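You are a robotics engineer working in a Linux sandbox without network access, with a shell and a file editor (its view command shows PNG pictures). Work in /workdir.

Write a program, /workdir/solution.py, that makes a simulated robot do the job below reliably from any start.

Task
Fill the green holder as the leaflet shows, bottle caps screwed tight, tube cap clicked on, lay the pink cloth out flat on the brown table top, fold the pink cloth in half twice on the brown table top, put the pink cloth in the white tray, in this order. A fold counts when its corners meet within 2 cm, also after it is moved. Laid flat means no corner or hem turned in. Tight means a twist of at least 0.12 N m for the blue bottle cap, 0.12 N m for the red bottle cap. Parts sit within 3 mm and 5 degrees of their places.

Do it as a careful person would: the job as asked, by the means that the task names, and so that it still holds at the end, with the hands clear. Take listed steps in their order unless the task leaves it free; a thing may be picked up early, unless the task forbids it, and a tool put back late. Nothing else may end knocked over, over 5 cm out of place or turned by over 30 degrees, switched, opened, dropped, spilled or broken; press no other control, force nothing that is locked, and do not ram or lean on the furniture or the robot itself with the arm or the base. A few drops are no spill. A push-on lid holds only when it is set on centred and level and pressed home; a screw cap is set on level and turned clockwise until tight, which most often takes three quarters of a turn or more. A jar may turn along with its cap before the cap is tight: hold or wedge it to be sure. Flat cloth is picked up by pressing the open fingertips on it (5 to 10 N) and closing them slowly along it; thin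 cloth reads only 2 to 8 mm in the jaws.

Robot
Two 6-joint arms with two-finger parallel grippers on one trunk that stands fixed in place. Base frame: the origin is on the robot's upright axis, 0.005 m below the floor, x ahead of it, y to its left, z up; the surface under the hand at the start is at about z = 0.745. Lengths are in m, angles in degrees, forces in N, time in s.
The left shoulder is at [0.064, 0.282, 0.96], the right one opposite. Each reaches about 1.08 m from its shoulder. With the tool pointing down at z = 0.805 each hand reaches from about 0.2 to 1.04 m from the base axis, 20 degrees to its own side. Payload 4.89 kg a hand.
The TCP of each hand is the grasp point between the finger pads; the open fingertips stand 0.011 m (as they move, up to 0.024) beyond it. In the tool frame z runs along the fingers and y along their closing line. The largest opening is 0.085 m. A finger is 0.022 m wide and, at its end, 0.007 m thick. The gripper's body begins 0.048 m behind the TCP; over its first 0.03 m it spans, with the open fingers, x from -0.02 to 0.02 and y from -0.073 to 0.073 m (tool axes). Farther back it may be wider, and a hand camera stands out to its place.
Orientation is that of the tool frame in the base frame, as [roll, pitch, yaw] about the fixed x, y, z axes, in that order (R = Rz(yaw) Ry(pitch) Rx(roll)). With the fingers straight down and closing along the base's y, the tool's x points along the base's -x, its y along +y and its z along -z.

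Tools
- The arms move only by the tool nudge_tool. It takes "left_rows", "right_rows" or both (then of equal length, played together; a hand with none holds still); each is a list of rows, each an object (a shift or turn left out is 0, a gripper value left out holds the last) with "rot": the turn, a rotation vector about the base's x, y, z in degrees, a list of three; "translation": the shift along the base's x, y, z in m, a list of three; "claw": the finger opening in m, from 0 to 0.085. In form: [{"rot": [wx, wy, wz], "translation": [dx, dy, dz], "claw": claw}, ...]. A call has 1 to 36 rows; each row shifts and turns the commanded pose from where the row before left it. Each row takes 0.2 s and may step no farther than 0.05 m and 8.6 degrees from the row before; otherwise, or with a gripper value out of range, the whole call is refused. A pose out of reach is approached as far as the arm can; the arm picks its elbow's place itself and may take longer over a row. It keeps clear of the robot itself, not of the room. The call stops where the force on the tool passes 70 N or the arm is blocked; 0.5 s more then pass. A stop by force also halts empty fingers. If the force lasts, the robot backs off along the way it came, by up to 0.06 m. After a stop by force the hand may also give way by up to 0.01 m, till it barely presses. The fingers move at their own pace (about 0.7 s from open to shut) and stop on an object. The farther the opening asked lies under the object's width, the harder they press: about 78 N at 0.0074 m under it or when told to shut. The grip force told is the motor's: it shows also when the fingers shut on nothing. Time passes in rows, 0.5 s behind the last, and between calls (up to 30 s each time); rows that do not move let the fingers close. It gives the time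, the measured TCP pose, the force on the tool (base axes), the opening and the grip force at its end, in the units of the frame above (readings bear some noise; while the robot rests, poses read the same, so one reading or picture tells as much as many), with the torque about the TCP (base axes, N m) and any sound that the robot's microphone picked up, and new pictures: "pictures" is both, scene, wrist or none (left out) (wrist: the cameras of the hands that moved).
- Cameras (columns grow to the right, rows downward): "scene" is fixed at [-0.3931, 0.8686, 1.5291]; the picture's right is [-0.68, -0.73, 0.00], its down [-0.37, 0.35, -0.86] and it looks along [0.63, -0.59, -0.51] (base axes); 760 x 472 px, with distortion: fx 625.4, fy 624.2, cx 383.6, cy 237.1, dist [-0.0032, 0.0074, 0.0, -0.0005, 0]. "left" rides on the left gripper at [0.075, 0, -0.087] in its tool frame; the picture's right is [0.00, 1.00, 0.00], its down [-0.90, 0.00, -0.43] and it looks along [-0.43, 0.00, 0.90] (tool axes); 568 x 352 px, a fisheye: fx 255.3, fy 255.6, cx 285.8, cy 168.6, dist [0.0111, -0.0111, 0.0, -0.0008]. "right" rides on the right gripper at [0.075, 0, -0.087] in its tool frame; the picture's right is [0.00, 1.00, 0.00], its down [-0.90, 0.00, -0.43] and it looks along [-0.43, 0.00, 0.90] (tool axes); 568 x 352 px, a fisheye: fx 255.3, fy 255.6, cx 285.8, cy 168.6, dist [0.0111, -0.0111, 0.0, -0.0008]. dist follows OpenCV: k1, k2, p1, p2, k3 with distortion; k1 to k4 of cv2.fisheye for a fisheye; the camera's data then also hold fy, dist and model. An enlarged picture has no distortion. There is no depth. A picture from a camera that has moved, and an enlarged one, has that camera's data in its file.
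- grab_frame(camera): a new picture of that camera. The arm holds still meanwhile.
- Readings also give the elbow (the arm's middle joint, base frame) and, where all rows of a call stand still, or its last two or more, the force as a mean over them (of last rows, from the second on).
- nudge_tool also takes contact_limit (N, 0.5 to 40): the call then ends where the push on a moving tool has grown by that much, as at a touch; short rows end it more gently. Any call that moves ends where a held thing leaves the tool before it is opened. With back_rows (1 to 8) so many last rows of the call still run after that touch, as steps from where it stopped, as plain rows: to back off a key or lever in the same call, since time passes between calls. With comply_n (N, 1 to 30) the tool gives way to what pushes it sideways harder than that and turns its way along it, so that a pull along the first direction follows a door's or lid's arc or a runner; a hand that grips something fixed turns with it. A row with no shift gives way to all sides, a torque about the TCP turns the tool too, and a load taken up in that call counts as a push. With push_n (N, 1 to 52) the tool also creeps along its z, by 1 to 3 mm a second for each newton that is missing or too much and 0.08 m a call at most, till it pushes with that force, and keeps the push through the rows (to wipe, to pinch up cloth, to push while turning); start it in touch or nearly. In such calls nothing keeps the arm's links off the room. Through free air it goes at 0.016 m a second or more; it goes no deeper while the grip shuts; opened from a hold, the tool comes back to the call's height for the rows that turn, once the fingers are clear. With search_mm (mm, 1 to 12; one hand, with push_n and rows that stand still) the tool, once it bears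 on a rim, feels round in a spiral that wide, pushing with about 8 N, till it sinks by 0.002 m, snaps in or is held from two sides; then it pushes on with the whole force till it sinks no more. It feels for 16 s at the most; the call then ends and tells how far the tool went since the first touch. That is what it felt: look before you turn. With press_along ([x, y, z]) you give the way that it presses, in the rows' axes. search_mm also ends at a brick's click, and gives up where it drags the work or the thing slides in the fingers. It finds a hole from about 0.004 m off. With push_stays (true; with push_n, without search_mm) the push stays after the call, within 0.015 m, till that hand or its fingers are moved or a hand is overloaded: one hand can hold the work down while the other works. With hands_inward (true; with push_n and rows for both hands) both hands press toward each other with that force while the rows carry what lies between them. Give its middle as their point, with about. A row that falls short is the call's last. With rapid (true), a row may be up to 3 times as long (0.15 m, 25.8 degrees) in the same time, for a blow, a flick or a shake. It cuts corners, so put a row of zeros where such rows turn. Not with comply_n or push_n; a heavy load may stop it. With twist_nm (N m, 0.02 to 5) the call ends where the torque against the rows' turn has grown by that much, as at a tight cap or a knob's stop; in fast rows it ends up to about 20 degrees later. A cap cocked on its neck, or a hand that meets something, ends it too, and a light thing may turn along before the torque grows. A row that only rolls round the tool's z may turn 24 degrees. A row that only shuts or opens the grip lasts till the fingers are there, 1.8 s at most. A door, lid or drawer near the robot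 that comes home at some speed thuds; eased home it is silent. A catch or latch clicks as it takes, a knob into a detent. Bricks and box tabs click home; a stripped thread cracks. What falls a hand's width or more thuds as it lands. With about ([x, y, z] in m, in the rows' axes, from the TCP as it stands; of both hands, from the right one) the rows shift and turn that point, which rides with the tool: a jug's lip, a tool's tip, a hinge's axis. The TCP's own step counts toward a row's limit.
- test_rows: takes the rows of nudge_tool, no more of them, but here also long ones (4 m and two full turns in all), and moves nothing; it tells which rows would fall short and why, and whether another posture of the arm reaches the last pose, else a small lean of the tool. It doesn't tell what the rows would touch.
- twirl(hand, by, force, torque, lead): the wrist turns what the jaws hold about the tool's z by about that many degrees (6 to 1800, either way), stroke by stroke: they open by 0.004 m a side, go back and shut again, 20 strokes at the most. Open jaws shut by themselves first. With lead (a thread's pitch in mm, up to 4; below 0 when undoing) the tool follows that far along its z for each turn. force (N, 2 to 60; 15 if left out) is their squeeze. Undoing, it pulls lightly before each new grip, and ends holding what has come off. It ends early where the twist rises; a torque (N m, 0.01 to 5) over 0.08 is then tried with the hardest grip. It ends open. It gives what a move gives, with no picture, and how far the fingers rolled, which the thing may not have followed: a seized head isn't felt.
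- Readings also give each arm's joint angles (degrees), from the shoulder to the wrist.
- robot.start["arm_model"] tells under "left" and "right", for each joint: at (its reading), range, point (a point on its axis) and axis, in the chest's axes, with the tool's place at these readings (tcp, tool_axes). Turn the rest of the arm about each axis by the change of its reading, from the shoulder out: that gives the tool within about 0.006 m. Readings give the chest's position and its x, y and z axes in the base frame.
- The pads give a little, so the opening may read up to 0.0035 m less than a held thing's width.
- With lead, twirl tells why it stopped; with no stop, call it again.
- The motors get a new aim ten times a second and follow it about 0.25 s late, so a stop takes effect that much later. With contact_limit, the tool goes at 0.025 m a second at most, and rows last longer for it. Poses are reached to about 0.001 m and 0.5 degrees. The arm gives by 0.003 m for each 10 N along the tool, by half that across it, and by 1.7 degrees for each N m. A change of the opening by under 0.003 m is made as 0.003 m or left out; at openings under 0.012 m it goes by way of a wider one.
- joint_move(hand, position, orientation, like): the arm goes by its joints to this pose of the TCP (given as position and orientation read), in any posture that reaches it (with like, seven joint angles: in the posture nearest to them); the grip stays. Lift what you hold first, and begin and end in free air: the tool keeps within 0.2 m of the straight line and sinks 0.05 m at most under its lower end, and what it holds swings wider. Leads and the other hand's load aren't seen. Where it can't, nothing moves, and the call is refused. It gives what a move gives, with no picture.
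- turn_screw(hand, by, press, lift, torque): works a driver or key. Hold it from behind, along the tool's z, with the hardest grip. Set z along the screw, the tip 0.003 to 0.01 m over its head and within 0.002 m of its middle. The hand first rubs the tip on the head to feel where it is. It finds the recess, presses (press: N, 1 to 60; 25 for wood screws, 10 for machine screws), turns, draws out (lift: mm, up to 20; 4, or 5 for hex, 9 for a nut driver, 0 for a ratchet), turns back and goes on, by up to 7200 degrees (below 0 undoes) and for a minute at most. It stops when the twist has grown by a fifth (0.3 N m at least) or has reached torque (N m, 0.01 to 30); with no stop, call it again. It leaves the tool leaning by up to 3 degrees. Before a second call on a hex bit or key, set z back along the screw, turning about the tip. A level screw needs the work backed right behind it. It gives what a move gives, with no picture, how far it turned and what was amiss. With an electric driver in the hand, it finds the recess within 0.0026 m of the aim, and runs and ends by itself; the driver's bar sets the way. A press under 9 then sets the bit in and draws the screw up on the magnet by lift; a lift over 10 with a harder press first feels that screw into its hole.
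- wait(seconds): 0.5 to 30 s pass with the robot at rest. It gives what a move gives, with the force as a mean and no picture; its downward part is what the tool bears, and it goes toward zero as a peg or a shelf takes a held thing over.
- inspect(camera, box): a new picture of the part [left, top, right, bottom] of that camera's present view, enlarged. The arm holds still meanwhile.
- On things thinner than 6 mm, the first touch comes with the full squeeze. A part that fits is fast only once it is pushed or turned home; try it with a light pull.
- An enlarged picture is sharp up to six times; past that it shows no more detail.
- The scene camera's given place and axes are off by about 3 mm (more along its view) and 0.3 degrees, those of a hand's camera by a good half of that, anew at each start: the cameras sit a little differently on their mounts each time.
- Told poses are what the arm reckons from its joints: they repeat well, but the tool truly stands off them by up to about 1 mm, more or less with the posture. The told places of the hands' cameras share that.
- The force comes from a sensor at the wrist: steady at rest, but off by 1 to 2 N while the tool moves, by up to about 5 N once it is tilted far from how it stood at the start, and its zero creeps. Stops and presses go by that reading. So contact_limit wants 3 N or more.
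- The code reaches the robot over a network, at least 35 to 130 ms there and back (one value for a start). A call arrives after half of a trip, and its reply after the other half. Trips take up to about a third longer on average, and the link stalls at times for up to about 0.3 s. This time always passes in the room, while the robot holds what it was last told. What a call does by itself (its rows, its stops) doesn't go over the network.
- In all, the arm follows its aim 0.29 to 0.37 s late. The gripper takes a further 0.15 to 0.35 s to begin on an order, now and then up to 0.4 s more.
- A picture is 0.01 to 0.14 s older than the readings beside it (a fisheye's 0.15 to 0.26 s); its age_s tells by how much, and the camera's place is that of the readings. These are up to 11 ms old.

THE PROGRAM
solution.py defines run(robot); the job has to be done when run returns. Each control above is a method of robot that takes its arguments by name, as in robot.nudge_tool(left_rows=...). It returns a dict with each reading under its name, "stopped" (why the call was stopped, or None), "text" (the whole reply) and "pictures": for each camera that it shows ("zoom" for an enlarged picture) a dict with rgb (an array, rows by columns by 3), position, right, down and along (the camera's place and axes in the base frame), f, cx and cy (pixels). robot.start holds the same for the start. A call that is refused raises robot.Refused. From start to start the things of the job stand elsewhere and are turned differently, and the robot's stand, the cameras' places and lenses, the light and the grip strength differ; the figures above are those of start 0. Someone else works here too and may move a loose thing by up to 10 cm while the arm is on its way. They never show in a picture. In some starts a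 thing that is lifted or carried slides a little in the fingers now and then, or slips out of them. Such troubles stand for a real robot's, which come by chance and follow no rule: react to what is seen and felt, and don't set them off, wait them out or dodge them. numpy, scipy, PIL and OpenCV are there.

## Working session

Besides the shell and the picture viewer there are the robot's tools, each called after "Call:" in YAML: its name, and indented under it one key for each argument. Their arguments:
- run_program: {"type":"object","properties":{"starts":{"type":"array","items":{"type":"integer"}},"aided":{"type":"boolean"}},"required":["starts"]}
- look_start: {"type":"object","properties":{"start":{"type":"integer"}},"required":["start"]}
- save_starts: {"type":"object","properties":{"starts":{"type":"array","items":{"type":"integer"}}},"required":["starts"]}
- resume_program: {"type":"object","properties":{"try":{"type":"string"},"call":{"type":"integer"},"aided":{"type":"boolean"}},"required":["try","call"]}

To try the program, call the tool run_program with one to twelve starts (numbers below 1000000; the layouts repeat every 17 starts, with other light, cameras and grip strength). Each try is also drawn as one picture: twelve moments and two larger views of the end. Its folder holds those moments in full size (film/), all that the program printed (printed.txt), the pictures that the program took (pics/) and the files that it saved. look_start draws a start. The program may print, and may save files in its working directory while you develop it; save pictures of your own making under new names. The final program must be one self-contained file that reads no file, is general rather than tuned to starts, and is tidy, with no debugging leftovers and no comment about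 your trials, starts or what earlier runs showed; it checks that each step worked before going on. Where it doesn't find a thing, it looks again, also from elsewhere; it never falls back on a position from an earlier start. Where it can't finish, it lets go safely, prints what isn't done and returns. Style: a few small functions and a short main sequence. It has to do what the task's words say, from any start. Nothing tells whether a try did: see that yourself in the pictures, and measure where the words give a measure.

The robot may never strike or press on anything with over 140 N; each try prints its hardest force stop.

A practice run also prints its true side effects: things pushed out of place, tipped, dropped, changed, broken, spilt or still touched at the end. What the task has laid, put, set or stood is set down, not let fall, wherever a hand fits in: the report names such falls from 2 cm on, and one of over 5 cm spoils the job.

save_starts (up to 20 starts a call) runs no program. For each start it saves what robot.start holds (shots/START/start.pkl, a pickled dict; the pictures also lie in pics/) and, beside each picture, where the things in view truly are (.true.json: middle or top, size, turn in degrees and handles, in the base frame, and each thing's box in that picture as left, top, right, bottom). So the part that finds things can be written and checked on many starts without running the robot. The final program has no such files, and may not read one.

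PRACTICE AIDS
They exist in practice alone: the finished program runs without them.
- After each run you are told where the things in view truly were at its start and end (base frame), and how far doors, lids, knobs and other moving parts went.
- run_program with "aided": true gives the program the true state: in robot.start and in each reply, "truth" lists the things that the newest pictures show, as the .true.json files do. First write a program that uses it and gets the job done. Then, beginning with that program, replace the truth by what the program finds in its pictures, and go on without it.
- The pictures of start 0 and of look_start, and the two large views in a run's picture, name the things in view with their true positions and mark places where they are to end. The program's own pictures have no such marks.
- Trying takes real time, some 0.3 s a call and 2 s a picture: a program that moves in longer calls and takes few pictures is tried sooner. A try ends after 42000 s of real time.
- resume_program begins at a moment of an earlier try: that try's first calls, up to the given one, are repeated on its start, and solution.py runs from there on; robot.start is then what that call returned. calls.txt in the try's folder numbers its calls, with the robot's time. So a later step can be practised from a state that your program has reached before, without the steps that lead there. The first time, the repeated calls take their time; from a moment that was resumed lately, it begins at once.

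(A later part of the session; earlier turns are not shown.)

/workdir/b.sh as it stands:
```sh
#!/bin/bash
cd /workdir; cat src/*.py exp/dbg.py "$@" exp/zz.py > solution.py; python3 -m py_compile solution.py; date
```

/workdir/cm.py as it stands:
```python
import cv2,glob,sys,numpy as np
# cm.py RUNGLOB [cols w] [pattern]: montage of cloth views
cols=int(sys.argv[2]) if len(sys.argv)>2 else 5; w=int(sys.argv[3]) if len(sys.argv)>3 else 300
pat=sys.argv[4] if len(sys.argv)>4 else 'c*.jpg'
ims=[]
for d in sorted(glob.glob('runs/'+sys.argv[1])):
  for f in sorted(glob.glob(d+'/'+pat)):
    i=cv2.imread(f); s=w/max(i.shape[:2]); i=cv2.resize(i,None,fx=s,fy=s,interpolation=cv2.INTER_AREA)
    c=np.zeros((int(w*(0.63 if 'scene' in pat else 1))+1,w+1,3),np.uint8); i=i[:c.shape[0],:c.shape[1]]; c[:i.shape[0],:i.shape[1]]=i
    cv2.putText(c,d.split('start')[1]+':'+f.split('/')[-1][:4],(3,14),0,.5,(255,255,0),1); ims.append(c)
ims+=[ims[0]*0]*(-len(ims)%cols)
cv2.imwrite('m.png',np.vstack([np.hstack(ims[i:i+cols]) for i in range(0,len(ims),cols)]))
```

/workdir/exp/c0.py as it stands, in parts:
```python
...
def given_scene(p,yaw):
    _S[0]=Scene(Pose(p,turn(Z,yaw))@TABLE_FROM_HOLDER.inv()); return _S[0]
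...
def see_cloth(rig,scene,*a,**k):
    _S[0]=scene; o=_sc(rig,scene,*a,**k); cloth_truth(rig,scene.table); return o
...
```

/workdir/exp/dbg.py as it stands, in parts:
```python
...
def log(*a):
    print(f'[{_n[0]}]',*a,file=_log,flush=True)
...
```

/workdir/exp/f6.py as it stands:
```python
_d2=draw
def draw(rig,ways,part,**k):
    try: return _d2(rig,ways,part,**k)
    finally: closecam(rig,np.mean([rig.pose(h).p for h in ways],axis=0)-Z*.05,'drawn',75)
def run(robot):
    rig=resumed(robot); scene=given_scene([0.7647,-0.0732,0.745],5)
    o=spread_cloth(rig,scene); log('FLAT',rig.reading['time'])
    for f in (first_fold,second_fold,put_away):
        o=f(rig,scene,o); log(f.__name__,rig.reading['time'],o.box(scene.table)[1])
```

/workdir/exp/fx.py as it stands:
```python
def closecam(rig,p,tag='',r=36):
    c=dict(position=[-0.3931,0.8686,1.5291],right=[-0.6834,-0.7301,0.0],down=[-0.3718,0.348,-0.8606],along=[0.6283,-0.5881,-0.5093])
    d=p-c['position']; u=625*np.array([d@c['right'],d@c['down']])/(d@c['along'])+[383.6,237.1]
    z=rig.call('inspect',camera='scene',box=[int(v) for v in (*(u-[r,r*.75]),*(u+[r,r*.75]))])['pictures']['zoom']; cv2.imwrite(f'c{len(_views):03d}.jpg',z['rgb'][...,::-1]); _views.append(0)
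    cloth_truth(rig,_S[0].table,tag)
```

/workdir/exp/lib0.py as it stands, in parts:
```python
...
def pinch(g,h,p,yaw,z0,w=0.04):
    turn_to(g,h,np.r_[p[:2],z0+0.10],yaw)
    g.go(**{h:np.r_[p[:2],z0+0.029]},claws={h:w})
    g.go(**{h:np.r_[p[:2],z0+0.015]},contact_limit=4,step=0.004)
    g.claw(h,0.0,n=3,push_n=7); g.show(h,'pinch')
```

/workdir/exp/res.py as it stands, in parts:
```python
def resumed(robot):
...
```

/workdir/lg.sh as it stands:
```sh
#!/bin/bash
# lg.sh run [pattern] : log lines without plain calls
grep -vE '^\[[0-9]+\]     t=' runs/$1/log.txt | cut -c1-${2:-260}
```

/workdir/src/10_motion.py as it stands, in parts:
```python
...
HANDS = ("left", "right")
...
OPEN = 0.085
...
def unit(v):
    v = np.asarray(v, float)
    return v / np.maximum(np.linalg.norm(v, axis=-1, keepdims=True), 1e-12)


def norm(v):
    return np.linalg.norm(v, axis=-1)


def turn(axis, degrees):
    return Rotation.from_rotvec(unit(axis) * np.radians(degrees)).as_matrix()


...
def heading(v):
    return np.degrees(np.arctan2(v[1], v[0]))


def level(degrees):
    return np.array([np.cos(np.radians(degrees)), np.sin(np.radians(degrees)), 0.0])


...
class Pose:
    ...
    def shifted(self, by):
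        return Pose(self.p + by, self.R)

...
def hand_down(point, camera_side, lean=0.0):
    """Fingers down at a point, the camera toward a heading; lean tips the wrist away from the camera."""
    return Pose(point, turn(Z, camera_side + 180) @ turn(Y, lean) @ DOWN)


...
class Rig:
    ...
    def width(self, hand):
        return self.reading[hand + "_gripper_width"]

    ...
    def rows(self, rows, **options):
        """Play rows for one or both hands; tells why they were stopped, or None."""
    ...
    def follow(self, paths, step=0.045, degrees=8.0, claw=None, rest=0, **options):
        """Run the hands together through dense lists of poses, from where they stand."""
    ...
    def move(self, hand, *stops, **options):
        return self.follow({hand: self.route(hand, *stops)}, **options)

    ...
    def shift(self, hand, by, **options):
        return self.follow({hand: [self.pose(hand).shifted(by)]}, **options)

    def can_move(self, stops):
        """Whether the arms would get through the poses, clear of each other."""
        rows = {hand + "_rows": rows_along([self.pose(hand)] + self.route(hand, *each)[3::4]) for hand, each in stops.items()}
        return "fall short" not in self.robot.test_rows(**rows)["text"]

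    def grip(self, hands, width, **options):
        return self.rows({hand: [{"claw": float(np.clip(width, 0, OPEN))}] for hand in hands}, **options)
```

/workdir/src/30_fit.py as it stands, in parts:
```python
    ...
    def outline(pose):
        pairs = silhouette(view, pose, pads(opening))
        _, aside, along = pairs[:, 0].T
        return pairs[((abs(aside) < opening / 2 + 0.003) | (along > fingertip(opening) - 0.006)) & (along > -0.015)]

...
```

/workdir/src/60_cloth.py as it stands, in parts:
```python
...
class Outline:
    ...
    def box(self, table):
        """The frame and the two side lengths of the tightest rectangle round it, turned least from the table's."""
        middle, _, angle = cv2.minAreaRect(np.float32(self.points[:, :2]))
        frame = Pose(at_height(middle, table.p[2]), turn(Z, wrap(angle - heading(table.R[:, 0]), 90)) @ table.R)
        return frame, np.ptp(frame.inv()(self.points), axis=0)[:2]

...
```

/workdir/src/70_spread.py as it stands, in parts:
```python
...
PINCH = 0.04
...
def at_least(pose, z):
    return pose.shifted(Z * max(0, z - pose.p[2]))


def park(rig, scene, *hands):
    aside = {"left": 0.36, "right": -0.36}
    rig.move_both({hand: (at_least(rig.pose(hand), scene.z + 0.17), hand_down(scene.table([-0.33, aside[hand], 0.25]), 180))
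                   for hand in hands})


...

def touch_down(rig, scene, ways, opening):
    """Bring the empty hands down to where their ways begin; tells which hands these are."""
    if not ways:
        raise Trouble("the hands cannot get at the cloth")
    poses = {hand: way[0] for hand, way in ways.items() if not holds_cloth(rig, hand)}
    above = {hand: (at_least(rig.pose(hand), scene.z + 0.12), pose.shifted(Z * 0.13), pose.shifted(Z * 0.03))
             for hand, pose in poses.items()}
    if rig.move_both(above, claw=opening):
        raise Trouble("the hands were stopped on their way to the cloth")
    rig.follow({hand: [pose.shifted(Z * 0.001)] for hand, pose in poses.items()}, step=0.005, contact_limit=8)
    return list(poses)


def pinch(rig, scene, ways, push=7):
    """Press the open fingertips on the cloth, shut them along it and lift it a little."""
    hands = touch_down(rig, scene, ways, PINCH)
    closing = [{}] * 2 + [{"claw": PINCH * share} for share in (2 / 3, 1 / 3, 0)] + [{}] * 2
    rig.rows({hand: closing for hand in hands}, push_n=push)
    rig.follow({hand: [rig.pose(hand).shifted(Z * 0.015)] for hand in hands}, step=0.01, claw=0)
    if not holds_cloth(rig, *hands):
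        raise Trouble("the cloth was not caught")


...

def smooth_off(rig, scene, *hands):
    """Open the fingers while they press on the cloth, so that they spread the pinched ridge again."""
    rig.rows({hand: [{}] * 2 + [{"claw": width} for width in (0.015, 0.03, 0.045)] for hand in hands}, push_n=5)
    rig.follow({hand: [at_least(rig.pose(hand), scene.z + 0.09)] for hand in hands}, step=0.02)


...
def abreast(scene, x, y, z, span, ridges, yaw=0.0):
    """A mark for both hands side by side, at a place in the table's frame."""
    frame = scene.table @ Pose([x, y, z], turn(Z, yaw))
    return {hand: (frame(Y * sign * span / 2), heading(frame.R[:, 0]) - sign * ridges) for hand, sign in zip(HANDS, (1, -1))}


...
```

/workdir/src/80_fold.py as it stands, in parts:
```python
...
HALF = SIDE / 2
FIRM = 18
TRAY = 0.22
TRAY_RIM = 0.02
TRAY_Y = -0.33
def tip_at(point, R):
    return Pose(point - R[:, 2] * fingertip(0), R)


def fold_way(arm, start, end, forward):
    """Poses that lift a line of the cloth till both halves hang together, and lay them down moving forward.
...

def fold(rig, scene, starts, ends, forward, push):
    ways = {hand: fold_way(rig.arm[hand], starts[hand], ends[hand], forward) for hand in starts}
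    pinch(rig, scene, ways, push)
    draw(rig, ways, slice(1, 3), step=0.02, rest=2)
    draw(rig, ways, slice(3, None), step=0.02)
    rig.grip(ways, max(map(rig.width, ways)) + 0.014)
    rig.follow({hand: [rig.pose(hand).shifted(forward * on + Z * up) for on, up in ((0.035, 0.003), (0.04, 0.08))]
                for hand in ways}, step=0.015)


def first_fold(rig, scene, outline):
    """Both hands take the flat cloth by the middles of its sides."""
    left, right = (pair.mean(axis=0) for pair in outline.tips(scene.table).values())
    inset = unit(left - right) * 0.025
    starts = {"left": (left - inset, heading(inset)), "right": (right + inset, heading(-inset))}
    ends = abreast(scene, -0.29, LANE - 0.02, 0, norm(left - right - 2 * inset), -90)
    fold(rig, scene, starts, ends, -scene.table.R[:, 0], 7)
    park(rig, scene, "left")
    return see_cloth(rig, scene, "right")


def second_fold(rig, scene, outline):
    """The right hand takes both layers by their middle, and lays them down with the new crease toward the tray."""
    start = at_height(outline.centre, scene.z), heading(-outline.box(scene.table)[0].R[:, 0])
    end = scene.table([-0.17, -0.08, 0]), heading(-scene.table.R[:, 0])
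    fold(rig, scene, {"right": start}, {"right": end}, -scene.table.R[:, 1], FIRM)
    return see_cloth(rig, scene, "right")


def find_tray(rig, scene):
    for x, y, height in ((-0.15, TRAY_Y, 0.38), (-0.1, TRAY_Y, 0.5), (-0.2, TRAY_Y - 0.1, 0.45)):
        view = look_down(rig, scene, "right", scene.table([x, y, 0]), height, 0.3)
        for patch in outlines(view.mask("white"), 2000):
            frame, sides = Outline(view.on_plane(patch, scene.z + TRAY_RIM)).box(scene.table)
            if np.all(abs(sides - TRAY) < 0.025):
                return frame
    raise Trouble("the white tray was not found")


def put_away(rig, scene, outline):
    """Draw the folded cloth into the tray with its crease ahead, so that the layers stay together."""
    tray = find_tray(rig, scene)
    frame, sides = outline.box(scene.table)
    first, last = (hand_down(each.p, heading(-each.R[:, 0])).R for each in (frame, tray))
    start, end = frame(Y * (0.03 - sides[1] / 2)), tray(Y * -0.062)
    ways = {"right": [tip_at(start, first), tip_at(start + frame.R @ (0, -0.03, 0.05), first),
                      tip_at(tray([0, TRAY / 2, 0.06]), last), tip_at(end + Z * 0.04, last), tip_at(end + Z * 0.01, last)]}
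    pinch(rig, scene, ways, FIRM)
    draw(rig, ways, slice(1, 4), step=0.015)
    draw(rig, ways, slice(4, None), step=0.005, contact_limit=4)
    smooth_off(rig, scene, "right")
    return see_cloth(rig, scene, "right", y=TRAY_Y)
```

Call:
resume_program:
  try: "runs/025_start0"
  call: 47
  aided: true

```text
start 0: the program ran to its end; ended at 240 s after 51 calls; force stops 0; side effects: none; picture: runs/033_start0/film.png
truly, at the start (base frame, m): cleaner dropper bottle middle [0.561, 0.352, 0.786], turned 115.0 degrees; anti-static dropper bottle middle [0.578, 0.288, 0.786], turned 144.0 degrees; yellow dusting brush middle [0.502, 0.246, 0.752], turned 94.0 degrees; purple swab tube middle [0.445, 0.389, 0.781], turned -179.0 degrees; orange dust blower middle [0.478, 0.055, 0.791], turned 39.0 degrees; teal polishing block middle [0.612, 0.113, 0.771], turned -70.0 degrees; blue bottle cap middle [0.64, 0.057, 0.757], turned 42.0 degrees; red bottle cap middle [0.622, 0.224, 0.757], turned -147.0 degrees; white tube cap middle [0.551, 0.164, 0.753], turned -112.0 degrees; pink cloth middle [0.674, -0.115, 0.762], its own corners [[0.675, -0.05, 0.746], [0.745, -0.127, 0.746], [0.755, -0.22, 0.746], [0.593, -0.125, 0.746]], 31% lying open; brown table top top [0.764, -0.073, 0.745], turned -85.0 degrees; tray top [0.644, -0.415, 0.749], turned -85.0 degrees; white tray middle [0.644, -0.415, 0.755], turned -85.0 degrees; wiping kit leaflet middle [0.933, 0.184, 0.878], turned -72.0 degrees
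truly, at the end (base frame, m): cleaner dropper bottle middle [0.561, 0.352, 0.786], turned 115.0 degrees; anti-static dropper bottle middle [0.578, 0.288, 0.786], turned 144.0 degrees; yellow dusting brush middle [0.502, 0.246, 0.752], turned 94.0 degrees; purple swab tube middle [0.445, 0.389, 0.781], turned -179.0 degrees; orange dust blower middle [0.507, 0.071, 0.764], turned -1.0 degrees; teal polishing block middle [0.612, 0.113, 0.771], turned -70.0 degrees; blue bottle cap middle [0.64, 0.057, 0.757], turned 42.0 degrees; red bottle cap middle [0.622, 0.224, 0.757], turned -147.0 degrees; white tube cap middle [0.551, 0.164, 0.753], turned -112.0 degrees; pink cloth middle [0.636, -0.399, 0.757], its own corners [[0.665, -0.292, 0.767], [0.696, -0.366, 0.761], [0.694, -0.313, 0.754], [0.678, -0.313, 0.75]], 28% lying open; brown table top top [0.764, -0.073, 0.745], turned -85.0 degrees; tray top [0.644, -0.415, 0.749], turned -85.0 degrees; white tray middle [0.644, -0.415, 0.755], turned -85.0 degrees
```

```bash
cd /workdir && ./lg.sh 033_start0 140; python3 cm.py '033*' 4 400
```

```text
[3] OUTLINE v 0 area 0.911 edges [0.295, 0.295, 0.287, 0.283] [([-0.333, 0.12], 91, 1.8, [281, 296]), ([-0.037, -0.184], 76, 2.7, [294, 262]
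[3] CLOTH  [[-0.327, 0.117, 0.007], [-0.041, 0.109, 0.001], [-0.04, -0.18, 0.002], [-0.322, -0.157, 0.001]] 0.91 0.756
[10] OUTLINE v 1 area 0.973 edges [0.299, 0.3, 0.299, 0.304] [([-0.33, 0.125], 92, 1.5, [299, 137]), ([-0.039, -0.181], 79, 2.6, [299, 296])
[10] CLOTH  [[-0.324, 0.123, 0.006], [-0.03, 0.118, 0.001], [-0.04, -0.177, 0.001], [-0.333, -0.169, 0.001]] 0.97 0.752
[10] FLAT 143.8
[14] PINCH [('left', 0.002, 77.9, 1.0, 60, 0), ('right', 0.002, 77.1, 0.6, -88, 0)]
[16] CLOTH drawn [[-0.112, 0.107, 0.017], [-0.098, 0.108, 0.023], [-0.106, -0.183, 0.019], [-0.108, -0.182, 0.02]] 0.11 0.909
[18] CLOTH drawn [[-0.159, 0.108, 0.001], [-0.161, 0.11, 0.006], [-0.159, -0.184, 0.005], [-0.162, -0.186, 0.006]] 0.49 0.769
[23] OUTLINE v 4 area 0.493 edges [0.296, 0.3] [([-0.306, 0.111], 91, 1.3, [295, 147]), ([-0.306, -0.186], 93, 1.5, [145, 297]), ([-0.157, -
[23] CLOTH  [[-0.159, 0.108, 0.001], [-0.161, 0.11, 0.006], [-0.159, -0.184, 0.006], [-0.16, -0.186, 0.007]] 0.5 0.764
[23] first_fold 181.0 [0.1539 0.3027]
[27] PINCH [('right', 0.002, 77.6, 2.4, 13, 0)]
[29] CLOTH drawn [[-0.126, 0.076, 0.001], [-0.133, 0.107, 0.01], [-0.108, 0.064, 0.016], [-0.132, 0.063, 0.001]] 0.09 0.91
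[31] CLOTH drawn [[-0.129, 0.069, 0.001], [-0.121, 0.055, 0.013], [-0.114, 0.044, 0.007], [-0.133, 0.055, 0.001]] 0.25 0.779
[35] OUTLINE v 7 area 0.257 edges [] [([-0.094, -0.085], 87, 1.7, [150, 144]), ([-0.267, 0.047], 89, 1.4, [149, 141]), ([-0.238, -0.1], 97, 
[35] CLOTH  [[-0.128, 0.07, 0.001], [-0.121, 0.058, 0.014], [-0.114, 0.044, 0.008], [-0.132, 0.056, 0.001]] 0.26 0.777
[35] second_fold 208.6 [0.1541 0.1607]
[41] PINCH [('right', 0.002, 77.9, 0.6, 0, 0)]
[43] CLOTH drawn [[-0.119, -0.211, 0.021], [-0.093, -0.291, 0.012], [-0.091, -0.233, 0.008], [-0.107, -0.232, 0.005]] 0.27 0.799
[44] TAUT 0.801 0.2
[45] CLOTH drawn [[-0.119, -0.211, 0.021], [-0.092, -0.291, 0.013], [-0.091, -0.233, 0.009], [-0.107, -0.232, 0.005]] 0.28 0.794
[49] OUTLINE v 11 area 0.277 edges [] [([-0.076, -0.398], 88, 1.6, [167, 143]), ([-0.116, -0.197], 94, 0.6, [58, 35]), ([-0.239, -0.242], 10
[49] CLOTH  [[-0.118, -0.209, 0.022], [-0.094, -0.286, 0.016], [-0.091, -0.233, 0.009], [-0.107, -0.231, 0.005]] 0.28 0.793
[49] put_away 240.1 [0.1495 0.2034]
```

View /workdir/m.png

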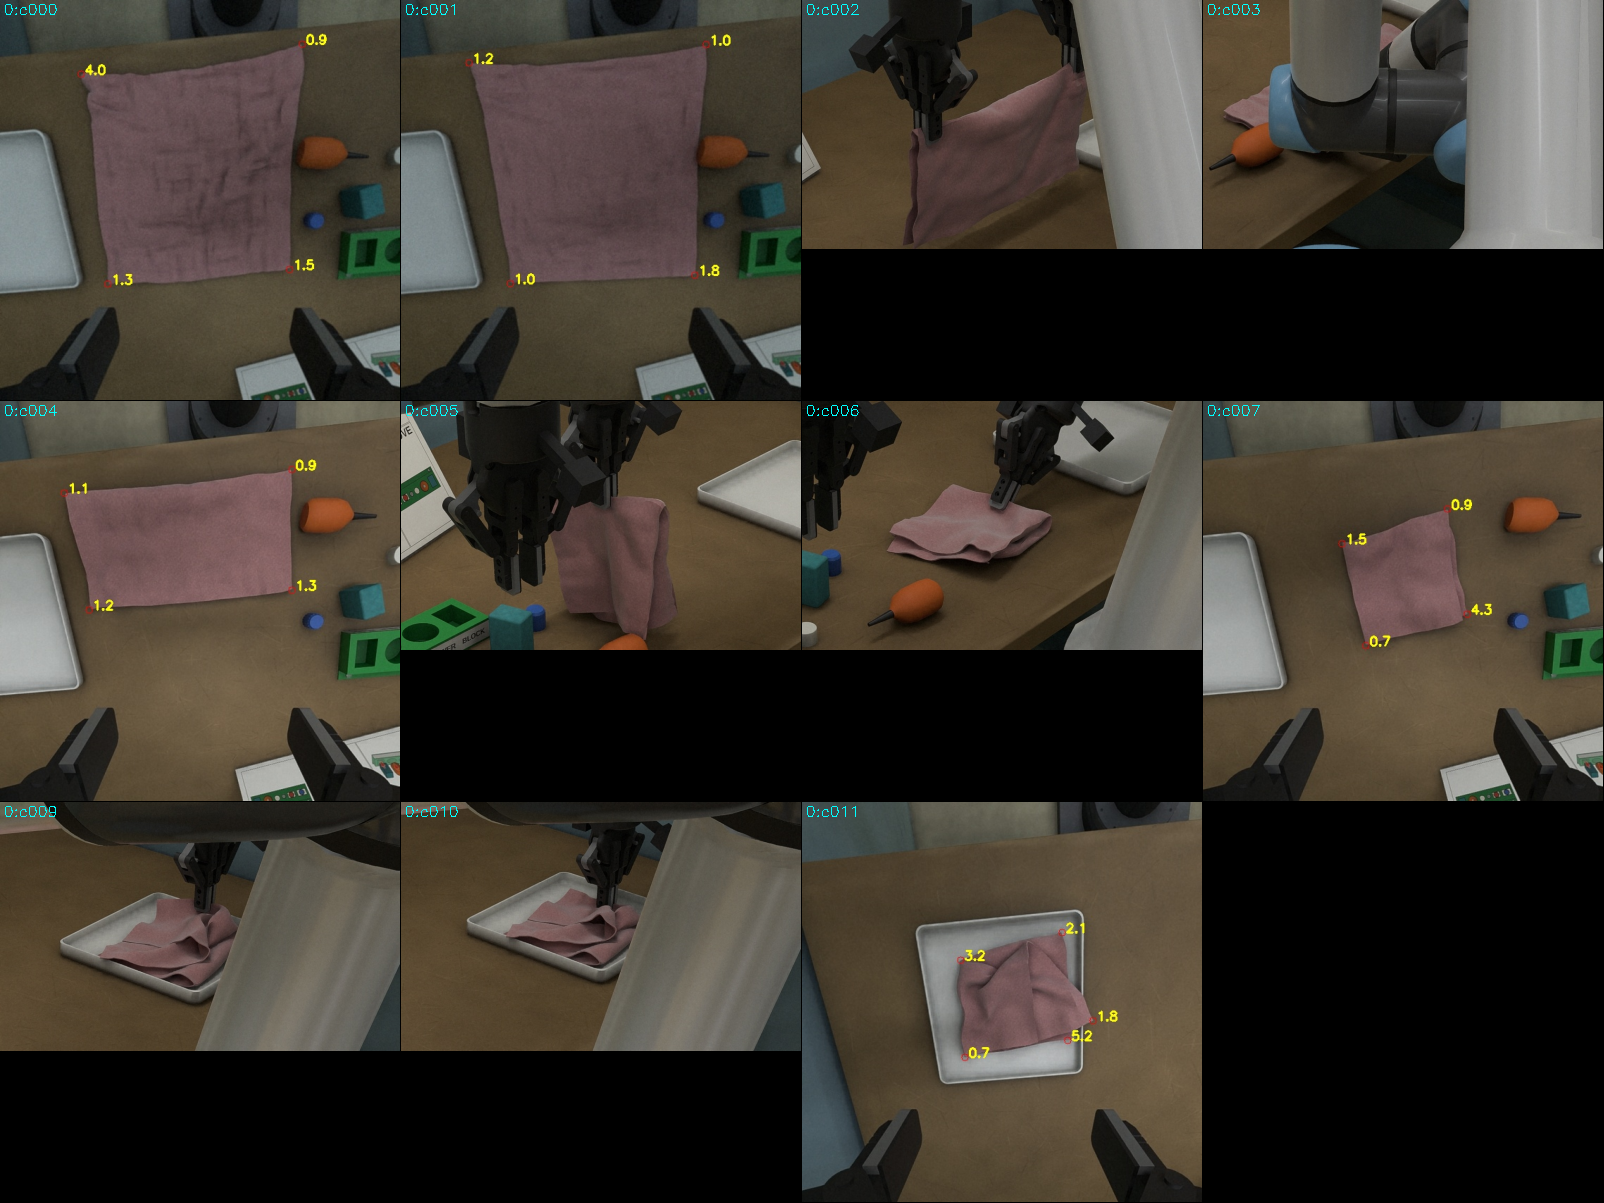

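```bash
cd /workdir && grep -nE " (181\.0|208\.6) s" runs/033_start0/calls.txt; cat >> exp/fx.py <<'EOF'
def tpinch(rig,scene,h,point,side,opening,push,tilt=0,n=3,lift=0.03,back=True):
    R=hand_down(point,side).R; R=turn(R[:,0],tilt)@R
    pose=tip_at(point+Z*abs(np.sin(np.radians(tilt)))*opening/2,R)
    rig.move(h,at_least(rig.pose(h),scene.z+.08),pose.shifted(Z*.06),pose.shifted(Z*.012),claw=opening)
    rig.follow({h:[pose.shifted(-Z*0.02)]},step=0.003,contact_limit=4)
    closing=[{}]*2+[{'claw':float(opening*s)} for s in np.linspace(1,0,n+1)[1:]]+[{}]*2
    t=rig.reading['time']; rig.rows({h:closing},push_n=push); t=rig.reading['time']-t
    rig.follow({h:[rig.pose(h).shifted(Z*lift)]},step=0.01,claw=0)
    log('TP',opening,push,tilt,n,'w',rig.width(h),rig.reading[h+'_grip_force'],round(t,1))
    closecam(rig,point+Z*.02,r=50)
    if back:
        rig.shift(h,-Z*(lift-.003),step=.01)
        rig.rows({h:[{}]*2+[{'claw':float(min(.085,opening+.005)*s)} for s in np.linspace(0,1,n+1)[1:]]},push_n=5)
        rig.shift(h,Z*.05)
EOF
cat > exp/f7.py <<'EOF'
def run(robot):
    rig=resumed(robot); scene=given_scene([0.7647,-0.0732,0.745],5); T=scene.table
    rig.move('left',hand_down(T([-0.2,0.6,0.3]),180))
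    for y,op,push,n in ((-0.04,0.07,7,5),(-0.12,0.04,7,10),(0.04,0.04,35,3),(-0.04,0.07,20,5),(-0.1,0.04,3,3)):
        tpinch(rig,scene,'right',T([-0.225,y,0]),185,op,push,n=n)
EOF
./b.sh exp/k0.py exp/c0.py exp/res.py exp/fx.py exp/f7.py
```

```text
71:71 181.0 s nudge_tool
83:83 208.6 s nudge_tool
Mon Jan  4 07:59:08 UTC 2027
```

Call:
resume_program:
  try: "runs/033_start0"
  call: 71
  aided: true

```text
start 0: the program ran to its end; ended at 272 s after 42 calls; force stops 0; side effects: none; picture: runs/034_start0/film.png
truly, at the start (base frame, m): cleaner dropper bottle middle [0.561, 0.352, 0.786], turned 115.0 degrees; anti-static dropper bottle middle [0.578, 0.288, 0.786], turned 144.0 degrees; yellow dusting brush middle [0.502, 0.246, 0.752], turned 94.0 degrees; purple swab tube middle [0.445, 0.389, 0.781], turned -179.0 degrees; orange dust blower middle [0.478, 0.055, 0.791], turned 39.0 degrees; teal polishing block middle [0.612, 0.113, 0.771], turned -70.0 degrees; blue bottle cap middle [0.64, 0.057, 0.757], turned 42.0 degrees; red bottle cap middle [0.622, 0.224, 0.757], turned -147.0 degrees; white tube cap middle [0.551, 0.164, 0.753], turned -112.0 degrees; pink cloth middle [0.674, -0.115, 0.762], its own corners [[0.675, -0.05, 0.746], [0.745, -0.127, 0.746], [0.755, -0.22, 0.746], [0.593, -0.125, 0.746]], 31% lying open; brown table top top [0.764, -0.073, 0.745], turned -85.0 degrees; tray top [0.644, -0.415, 0.749], turned -85.0 degrees; white tray middle [0.644, -0.415, 0.755], turned -85.0 degrees; wiping kit leaflet middle [0.933, 0.184, 0.878], turned -72.0 degrees
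truly, at the end (base frame, m): cleaner dropper bottle middle [0.561, 0.352, 0.786], turned 115.0 degrees; anti-static dropper bottle middle [0.578, 0.288, 0.786], turned 144.0 degrees; yellow dusting brush middle [0.502, 0.246, 0.752], turned 94.0 degrees; purple swab tube middle [0.445, 0.389, 0.781], turned -179.0 degrees; orange dust blower middle [0.507, 0.071, 0.764], turned -1.0 degrees; teal polishing block middle [0.612, 0.113, 0.771], turned -70.0 degrees; blue bottle cap middle [0.64, 0.057, 0.757], turned 42.0 degrees; red bottle cap middle [0.622, 0.224, 0.757], turned -147.0 degrees; white tube cap middle [0.551, 0.164, 0.753], turned -112.0 degrees; pink cloth middle [0.544, -0.132, 0.753], its own corners [[0.612, -0.019, 0.747], [0.608, -0.018, 0.75], [0.631, -0.217, 0.76], [0.629, -0.225, 0.754]], 38% lying open; brown table top top [0.764, -0.073, 0.745], turned -85.0 degrees; tray top [0.644, -0.415, 0.749], turned -85.0 degrees; white tray middle [0.644, -0.415, 0.755], turned -85.0 degrees; ceiling clip middle [0.578, 0.747, 0.772], turned -85.0 degrees; ceiling clip middle [0.634, 0.752, 0.772], turned -85.0 degrees; black cable clamp middle [0.467, 0.784, 0.752], turned -85.0 degrees
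```

```bash
cd /workdir && ./lg.sh 034_start0 140; python3 cm.py '034*' 5 320
```

```text
[5] TP 0.07 7 0 5 w 0.0041 9.3 9.5
[6] CLOTH  [[-0.159, 0.071, 0.001], [-0.161, 0.073, 0.006], [-0.156, -0.15, 0.006], [-0.158, -0.152, 0.007]] 0.39 0.804
[13] TP 0.04 7 0 10 w 0.0023 77.5 4.3
[14] CLOTH  [[-0.159, 0.088, 0.001], [-0.16, 0.091, 0.006], [-0.161, -0.156, 0.033], [-0.183, -0.168, 0.007]] 0.4 0.81
[21] TP 0.04 35 0 3 w 0.0032 77.5 4.4
[22] CLOTH  [[-0.166, 0.076, 0.002], [-0.167, 0.079, 0.009], [-0.154, -0.156, 0.001], [-0.172, -0.175, 0.008]] 0.4 0.778
[29] TP 0.07 20 0 5 w 0.0043 10.5 9.1
[30] CLOTH  [[-0.149, 0.05, 0.002], [-0.153, 0.051, 0.005], [-0.142, -0.113, 0.001], [-0.156, -0.132, 0.009]] 0.33 0.803
[37] TP 0.04 3 0 3 w 0.002 77.4 4.4
[38] CLOTH  [[-0.147, 0.067, 0.002], [-0.151, 0.069, 0.005], [-0.157, -0.133, 0.049], [-0.152, -0.137, 0.009]] 0.36 0.814
```

View /workdir/m.png

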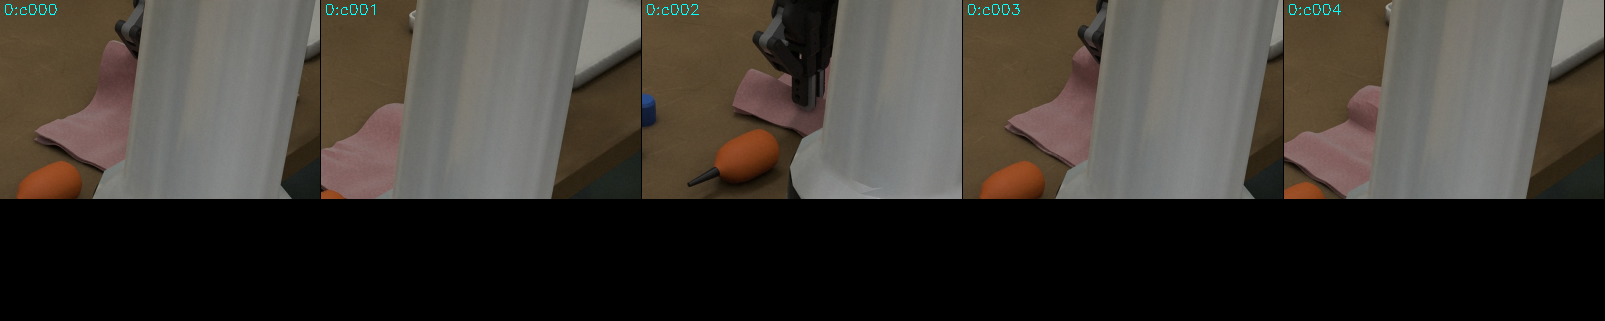

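```bash
cd /workdir
python3 - <<'EOF'
p='/workdir/src/70_spread.py'; s=open(p).read()
s=s.replace("def pinch(rig, scene, ways, push=7):","def pinch(rig, scene, ways, opening=PINCH):").replace("touch_down(rig, scene, ways, PINCH)","touch_down(rig, scene, ways, opening)").replace('"claw": PINCH * share','"claw": opening * share').replace("push_n=push)","push_n=7)")
s=s.replace("def smooth_off(rig, scene, *hands):","def smooth_off(rig, scene, *hands, opening=PINCH):").replace('[{"claw": width} for width in (0.015, 0.03, 0.045)] for hand in hands}, push_n=5)','[{"claw": min(opening + 0.005, OPEN) * share} for share in (1 / 3, 2 / 3, 1)]\n              for hand in hands}, push_n=5)')
open(p,'w').write(s)
p='/workdir/src/80_fold.py'; s=open(p).read()
s=s.replace("FIRM = 18\n","TWO_LAYERS = 0.07\nFOUR_LAYERS = OPEN\n").replace("forward, push):","forward, opening):").replace("ways, push)","ways, opening)").replace("R[:, 0], 7)","R[:, 0], PINCH)").replace("R[:, 1], FIRM)","R[:, 1], TWO_LAYERS)").replace("ways, FIRM)","ways, FOUR_LAYERS)")
s=s.replace("shifted(forward * on + Z * up) for on, up in ((0.035, 0.003), (0.04, 0.08))]","shifted(forward * (opening / 2 + 0.018) + Z * up) for up in (0.003, 0.08)]")
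s=s.replace("(0.03 - sides[1] / 2)), tray(Y * -0.062)","(0.06 - sides[1] / 2)), tray(Y * -0.025)").replace('smooth_off(rig, scene, "right")','smooth_off(rig, scene, "right", opening=FOUR_LAYERS)').replace("[-0.17, -0.08, 0]","[-0.17, -0.06, 0]")
s=s.replace("(0, -0.03, 0.05)","(0, -0.03, 0.035)").replace("[0, TRAY / 2, 0.06]","[0, TRAY / 2 + 0.03, 0.045]").replace("tip_at(end + Z * 0.04, last)","tip_at(tray([0, TRAY / 2 - 0.05, 0.045]), last), tip_at(end + Z * 0.02, last)").replace("slice(1, 4)","slice(1, 5)").replace("slice(4, None), step=0.005","slice(5, None), step=0.005")
open(p,'w').write(s)
EOF
sed -i 's/    o=spread_cloth.*/    o=see_cloth(rig,scene,"right")/; s/(first_fold,/(/' exp/f6.py; ./b.sh exp/k0.py exp/c0.py exp/res.py exp/fx.py exp/f6.py
```

```text
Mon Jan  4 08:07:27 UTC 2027
```

Call:
resume_program:
  try: "runs/033_start0"
  call: 71
  aided: true

```text
start 0: the program ran to its end; ended at 239 s after 29 calls; force stops 0; side effects: none; picture: runs/035_start0/film.png
truly, at the start (base frame, m): cleaner dropper bottle middle [0.561, 0.352, 0.786], turned 115.0 degrees; anti-static dropper bottle middle [0.578, 0.288, 0.786], turned 144.0 degrees; yellow dusting brush middle [0.502, 0.246, 0.752], turned 94.0 degrees; purple swab tube middle [0.445, 0.389, 0.781], turned -179.0 degrees; orange dust blower middle [0.478, 0.055, 0.791], turned 39.0 degrees; teal polishing block middle [0.612, 0.113, 0.771], turned -70.0 degrees; blue bottle cap middle [0.64, 0.057, 0.757], turned 42.0 degrees; red bottle cap middle [0.622, 0.224, 0.757], turned -147.0 degrees; white tube cap middle [0.551, 0.164, 0.753], turned -112.0 degrees; pink cloth middle [0.674, -0.115, 0.762], its own corners [[0.675, -0.05, 0.746], [0.745, -0.127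, 0.746], [0.755, -0.22, 0.746], [0.593, -0.125, 0.746]], 31% lying open; brown table top top [0.764, -0.073, 0.745], turned -85.0 degrees; tray top [0.644, -0.415, 0.749], turned -85.0 degrees; white tray middle [0.644, -0.415, 0.755], turned -85.0 degrees; wiping kit leaflet middle [0.933, 0.184, 0.878], turned -72.0 degrees
truly, at the end (base frame, m): cleaner dropper bottle middle [0.561, 0.352, 0.786], turned 115.0 degrees; anti-static dropper bottle middle [0.578, 0.288, 0.786], turned 144.0 degrees; yellow dusting brush middle [0.502, 0.246, 0.752], turned 94.0 degrees; purple swab tube middle [0.445, 0.389, 0.781], turned -179.0 degrees; orange dust blower middle [0.507, 0.071, 0.764], turned -1.0 degrees; teal polishing block middle [0.612, 0.113, 0.771], turned -70.0 degrees; blue bottle cap middle [0.64, 0.057, 0.757], turned 42.0 degrees; red bottle cap middle [0.622, 0.224, 0.757], turned -147.0 degrees; white tube cap middle [0.551, 0.164, 0.753], turned -112.0 degrees; pink cloth middle [0.648, -0.424, 0.763], its own corners [[0.722, -0.375, 0.752], [0.713, -0.371, 0.757], [0.71, -0.374, 0.75], [0.681, -0.358, 0.75]], 17% lying open; brown table top top [0.764, -0.073, 0.745], turned -85.0 degrees; tray top [0.644, -0.415, 0.749], turned -85.0 degrees; white tray middle [0.644, -0.415, 0.755], turned -85.0 degrees
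```

```bash
cd /workdir && ./lg.sh 035_start0 140; python3 cm.py '035*' 4 400
```

```text
[2] OUTLINE v 0 area 0.494 edges [0.297, 0.299] [([-0.307, 0.111], 91, 1.0, [296, 146]), ([-0.157, -0.184], 79, 2.3, [299, 146]), ([-0.307, 
[2] CLOTH  [[-0.159, 0.108, 0.001], [-0.161, 0.11, 0.006], [-0.159, -0.184, 0.006], [-0.16, -0.186, 0.007]] 0.5 0.764
[6] PINCH [('right', 0.0032, 27.4, 0.6, 13, 0)]
[8] CLOTH drawn [[-0.111, 0.12, 0.027], [-0.13, 0.134, 0.023], [-0.118, 0.089, 0.026], [-0.15, 0.096, 0.008]] 0.1 0.928
[10] CLOTH drawn [[-0.112, 0.064, 0.001], [-0.12, 0.066, 0.005], [-0.12, 0.051, 0.001], [-0.152, 0.08, 0.001]] 0.26 0.781
[14] OUTLINE v 3 area 0.261 edges [] [([-0.089, -0.078], 88, 2.7, [145, 142]), ([-0.114, 0.073], 95, 3.8, [29, 151]), ([-0.232, -0.093], 114
[14] CLOTH  [[-0.112, 0.064, 0.001], [-0.12, 0.067, 0.005], [-0.12, 0.051, 0.001], [-0.152, 0.081, 0.001]] 0.27 0.773
[14] second_fold 210.8 [0.1608 0.1685]
[20] PINCH [('right', 0.0052, 77.7, 0.6, 3, 0)]
[22] CLOTH drawn [[-0.072, -0.297, 0.007], [-0.081, -0.293, 0.012], [-0.083, -0.295, 0.005], [-0.108, -0.278, 0.01]] 0.15 0.798
[23] TAUT 0.765 0.5
[24] CLOTH drawn [[-0.072, -0.297, 0.007], [-0.081, -0.293, 0.012], [-0.082, -0.295, 0.005], [-0.108, -0.277, 0.01]] 0.15 0.796
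[28] OUTLINE v 7 area 0.177 edges [] [([-0.072, -0.396], 95, 3.5, [99, 84]), ([-0.073, -0.29], 92, 4.6, [30, 101]), ([-0.227, -0.282], 99, 1
[28] CLOTH  [[-0.069, -0.297, 0.007], [-0.077, -0.292, 0.012], [-0.081, -0.295, 0.005], [-0.108, -0.276, 0.005]] 0.17 0.791
[28] put_away 238.8 [0.1646 0.1186]
```

View /workdir/m.png

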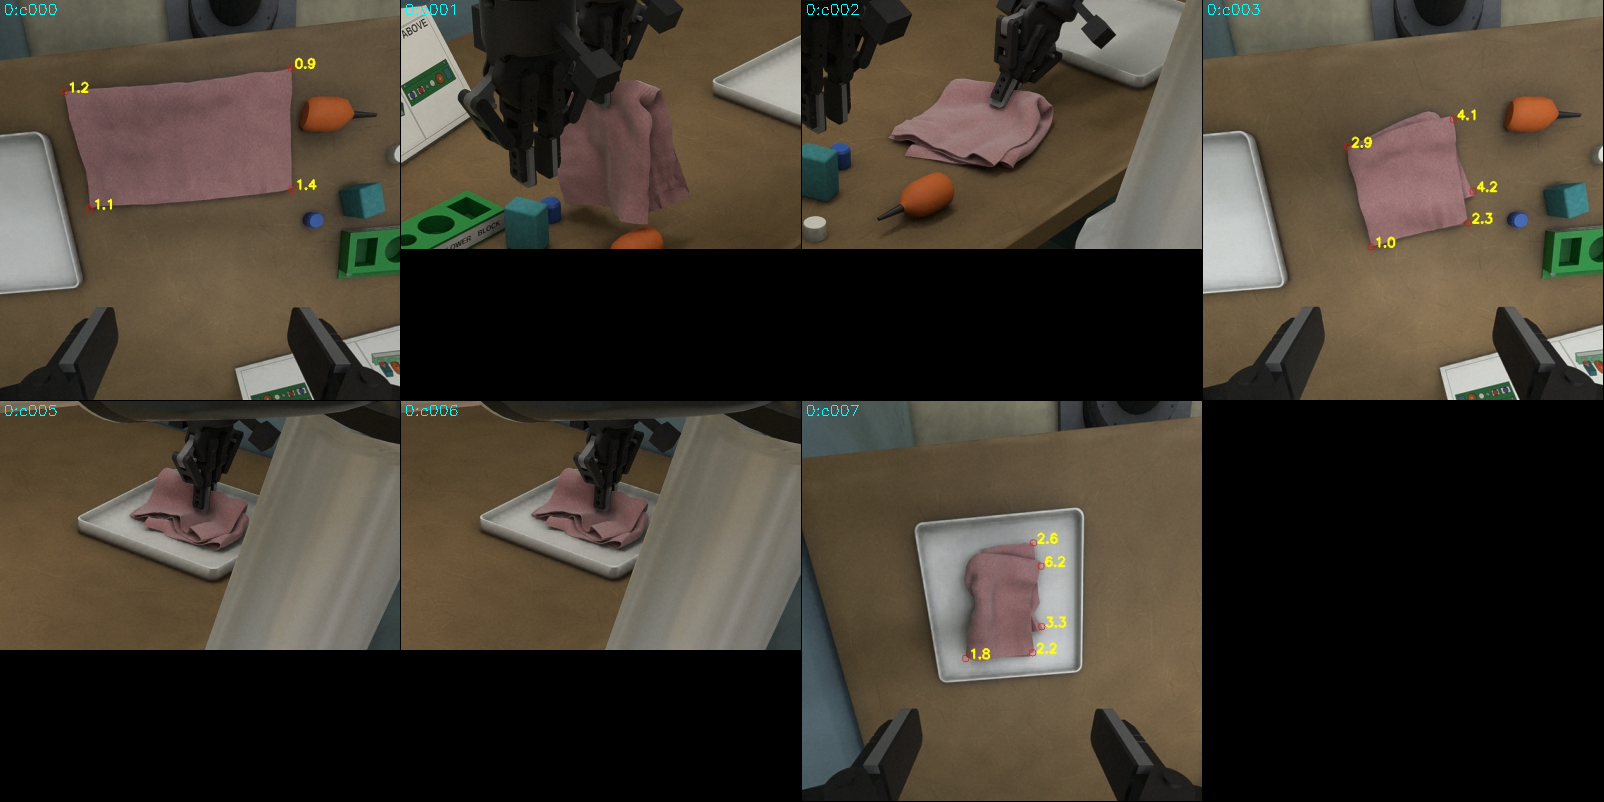

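```bash
cd /workdir && python3 - <<'EOF'
p='/workdir/src/80_fold.py'; s=open(p).read()
i=s.index('def fold(rig'); j=s.index('def find_tray')
s=s[:i]+'''def fold_ways(rig, scene, left, right, x, y, yaw):
    inset = unit(left - right) * 0.024
    starts = {"left": (left - inset, heading(inset)), "right": (right + inset, heading(-inset))}
    ends, forward = abreast(scene, x, y, 0, norm(left - right - 2 * inset), -90, yaw), scene.table.R @ -level(yaw)
    return {hand: fold_way(rig.arm[hand], starts[hand], ends[hand], forward) for hand in HANDS}, forward


def fold(rig, scene, left, right, opening, place):
    """Fold the cloth along the line between two points of its edge; the crease ends at a place (x, y, yaw) of the table."""
    ways, forward = fold_ways(rig, scene, left, right, *place)
    pinch(rig, scene, ways, opening)
    draw(rig, ways, slice(1, 3), step=0.02, rest=2)
    draw(rig, ways, slice(3, None), step=0.02)
    rig.grip(HANDS, max(map(rig.width, HANDS)) + 0.014)
    rig.follow({hand: [rig.pose(hand).shifted(forward * (opening / 2 + 0.018) + Z * up) for up in (0.003, 0.08)]
                for hand in HANDS}, step=0.015)
    park(rig, scene, *HANDS)
    return see_cloth(rig, scene, "right")


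def first_fold(rig, scene, outline):
    """The strip is laid at a slant, at which the wrists clear each other in the second fold."""
    tips = outline.tips(scene.table)
    return fold(rig, scene, tips["left"].mean(axis=0), tips["right"].mean(axis=0), PINCH, (-0.25, -0.045, 25))


def second_fold(rig, scene, outline):
    near, far = np.mean(list(outline.tips(scene.table).values()), axis=0)
    return fold(rig, scene, far, near, TWO_LAYERS, (-0.22, 0.03, -65))


'''+s[j:]
i=s.index('def put_away')
s=s[:i]+'''def put_away(rig, scene, outline):
    """Gather all four layers at the middle, carry them to the tray and spread them there."""
    tray = find_tray(rig, scene)
    first, last = (tip_at(each.p, hand_down(each.p, heading(-each.R[:, 0])).R) for each in (outline.box(scene.table)[0], tray))
    ways = {"right": [first, first.shifted(Z * 0.05), last.shifted(Z * 0.05), last.shifted(Z * 0.01)]}
    pinch(rig, scene, ways, FOUR_LAYERS)
    draw(rig, ways, slice(1, 3), step=0.015)
    draw(rig, ways, slice(3, None), step=0.005, contact_limit=4)
    smooth_off(rig, scene, "right", opening=FOUR_LAYERS)
    return see_cloth(rig, scene, "right", y=TRAY_Y)
'''
open(p,'w').write(s)
EOF
cat > exp/f6.py <<'EOF'
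_d2=draw
def draw(rig,ways,part,**k):
    try: return _d2(rig,ways,part,**k)
    finally: closecam(rig,np.mean([rig.pose(h).p for h in ways],axis=0)-Z*.05,'drawn',75)
TRAYS=[([0.644,-0.415],5),([0.773,-0.394],2),([0.732,-0.291],4),([0.62,-0.369],-6),([0.822,-0.358],3),([0.628,-0.446],-5),([0.607,-0.403],-3),([0.743,-0.321],6),([0.633,-0.339],-4)]
def run(robot):
    rig=resumed(robot)
    for p,a in TRAYS:
        sc=given_scene(np.r_[p,0.745]+turn(Z,a)@[.15,.33,0],a); T=sc.table; c=np.array([-.195,-.02,0]); out=[]
        for l,r,pl in ((T([-.18,.13,0]),T([-.18,-.17,0]),(-0.25,-0.045,25)),(T(c+.075*level(25)),T(c-.075*level(25)),(-0.22,0.03,-65)),(T(c+.075*level(25)),T(c-.075*level(25)),(-0.26,-0.02,0))):
            w,_=fold_ways(rig,sc,l,r,*pl)
            out+=[(rig.can_move({h:v[:2] for h,v in w.items()}),rig.can_move(w),[round(np.degrees(np.arccos(-v[-1].R[2,2]))) for v in w.values()])]
        log(p,out)
    scene=given_scene([0.7647,-0.0732,0.745],5)
    o=see_cloth(rig,scene)
    for f in (first_fold,second_fold,put_away):
        o=f(rig,scene,o); log(f.__name__,rig.reading['time'],o.box(scene.table)[1])
EOF
grep -nE " 143\.8 s" runs/033_start0/calls.txt; ./b.sh exp/k0.py exp/c0.py exp/res.py exp/fx.py exp/f6.py
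```

```text
58:58 143.8 s nudge_tool
59:59 143.8 s inspect
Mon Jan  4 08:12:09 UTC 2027
```

Call:
resume_program:
  try: "runs/033_start0"
  call: 58
  aided: true

```text
start 0: the program ran to its end; ended at 205 s after 74 calls; force stops 0; side effects: none; picture: runs/036_start0/film.png
truly, at the start (base frame, m): cleaner dropper bottle middle [0.561, 0.352, 0.786], turned 115.0 degrees; anti-static dropper bottle middle [0.578, 0.288, 0.786], turned 144.0 degrees; yellow dusting brush middle [0.502, 0.246, 0.752], turned 94.0 degrees; purple swab tube middle [0.445, 0.389, 0.781], turned -179.0 degrees; orange dust blower middle [0.478, 0.055, 0.791], turned 39.0 degrees; teal polishing block middle [0.612, 0.113, 0.771], turned -70.0 degrees; blue bottle cap middle [0.64, 0.057, 0.757], turned 42.0 degrees; red bottle cap middle [0.622, 0.224, 0.757], turned -147.0 degrees; white tube cap middle [0.551, 0.164, 0.753], turned -112.0 degrees; pink cloth middle [0.674, -0.115, 0.762], its own corners [[0.675, -0.05, 0.746], [0.745, -0.127, 0.746], [0.755, -0.22, 0.746], [0.593, -0.125, 0.746]], 31% lying open; brown table top top [0.764, -0.073, 0.745], turned -85.0 degrees; tray top [0.644, -0.415, 0.749], turned -85.0 degrees; white tray middle [0.644, -0.415, 0.755], turned -85.0 degrees; wiping kit leaflet middle [0.933, 0.184, 0.878], turned -72.0 degrees
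truly, at the end (base frame, m): cleaner dropper bottle middle [0.561, 0.352, 0.786], turned 115.0 degrees; anti-static dropper bottle middle [0.578, 0.288, 0.786], turned 144.0 degrees; yellow dusting brush middle [0.502, 0.246, 0.752], turned 94.0 degrees; purple swab tube middle [0.445, 0.389, 0.781], turned -179.0 degrees; orange dust blower middle [0.489, 0.067, 0.764], turned 4.0 degrees; teal polishing block middle [0.612, 0.113, 0.771], turned -70.0 degrees; blue bottle cap middle [0.64, 0.057, 0.757], turned 42.0 degrees; red bottle cap middle [0.622, 0.224, 0.757], turned -147.0 degrees; white tube cap middle [0.551, 0.164, 0.753], turned -112.0 degrees; pink cloth middle [0.574, -0.107, 0.749], its own corners [[0.561, 0.054, 0.746], [0.559, 0.055, 0.751], [0.706, -0.2, 0.751], [0.705, -0.202, 0.751]], 50% lying open; brown table top top [0.764, -0.073, 0.745], turned -85.0 degrees; white tray middle [0.644, -0.415, 0.755], turned -85.0 degrees; wiping kit leaflet middle [0.933, 0.184, 0.878], turned -72.0 degrees
```

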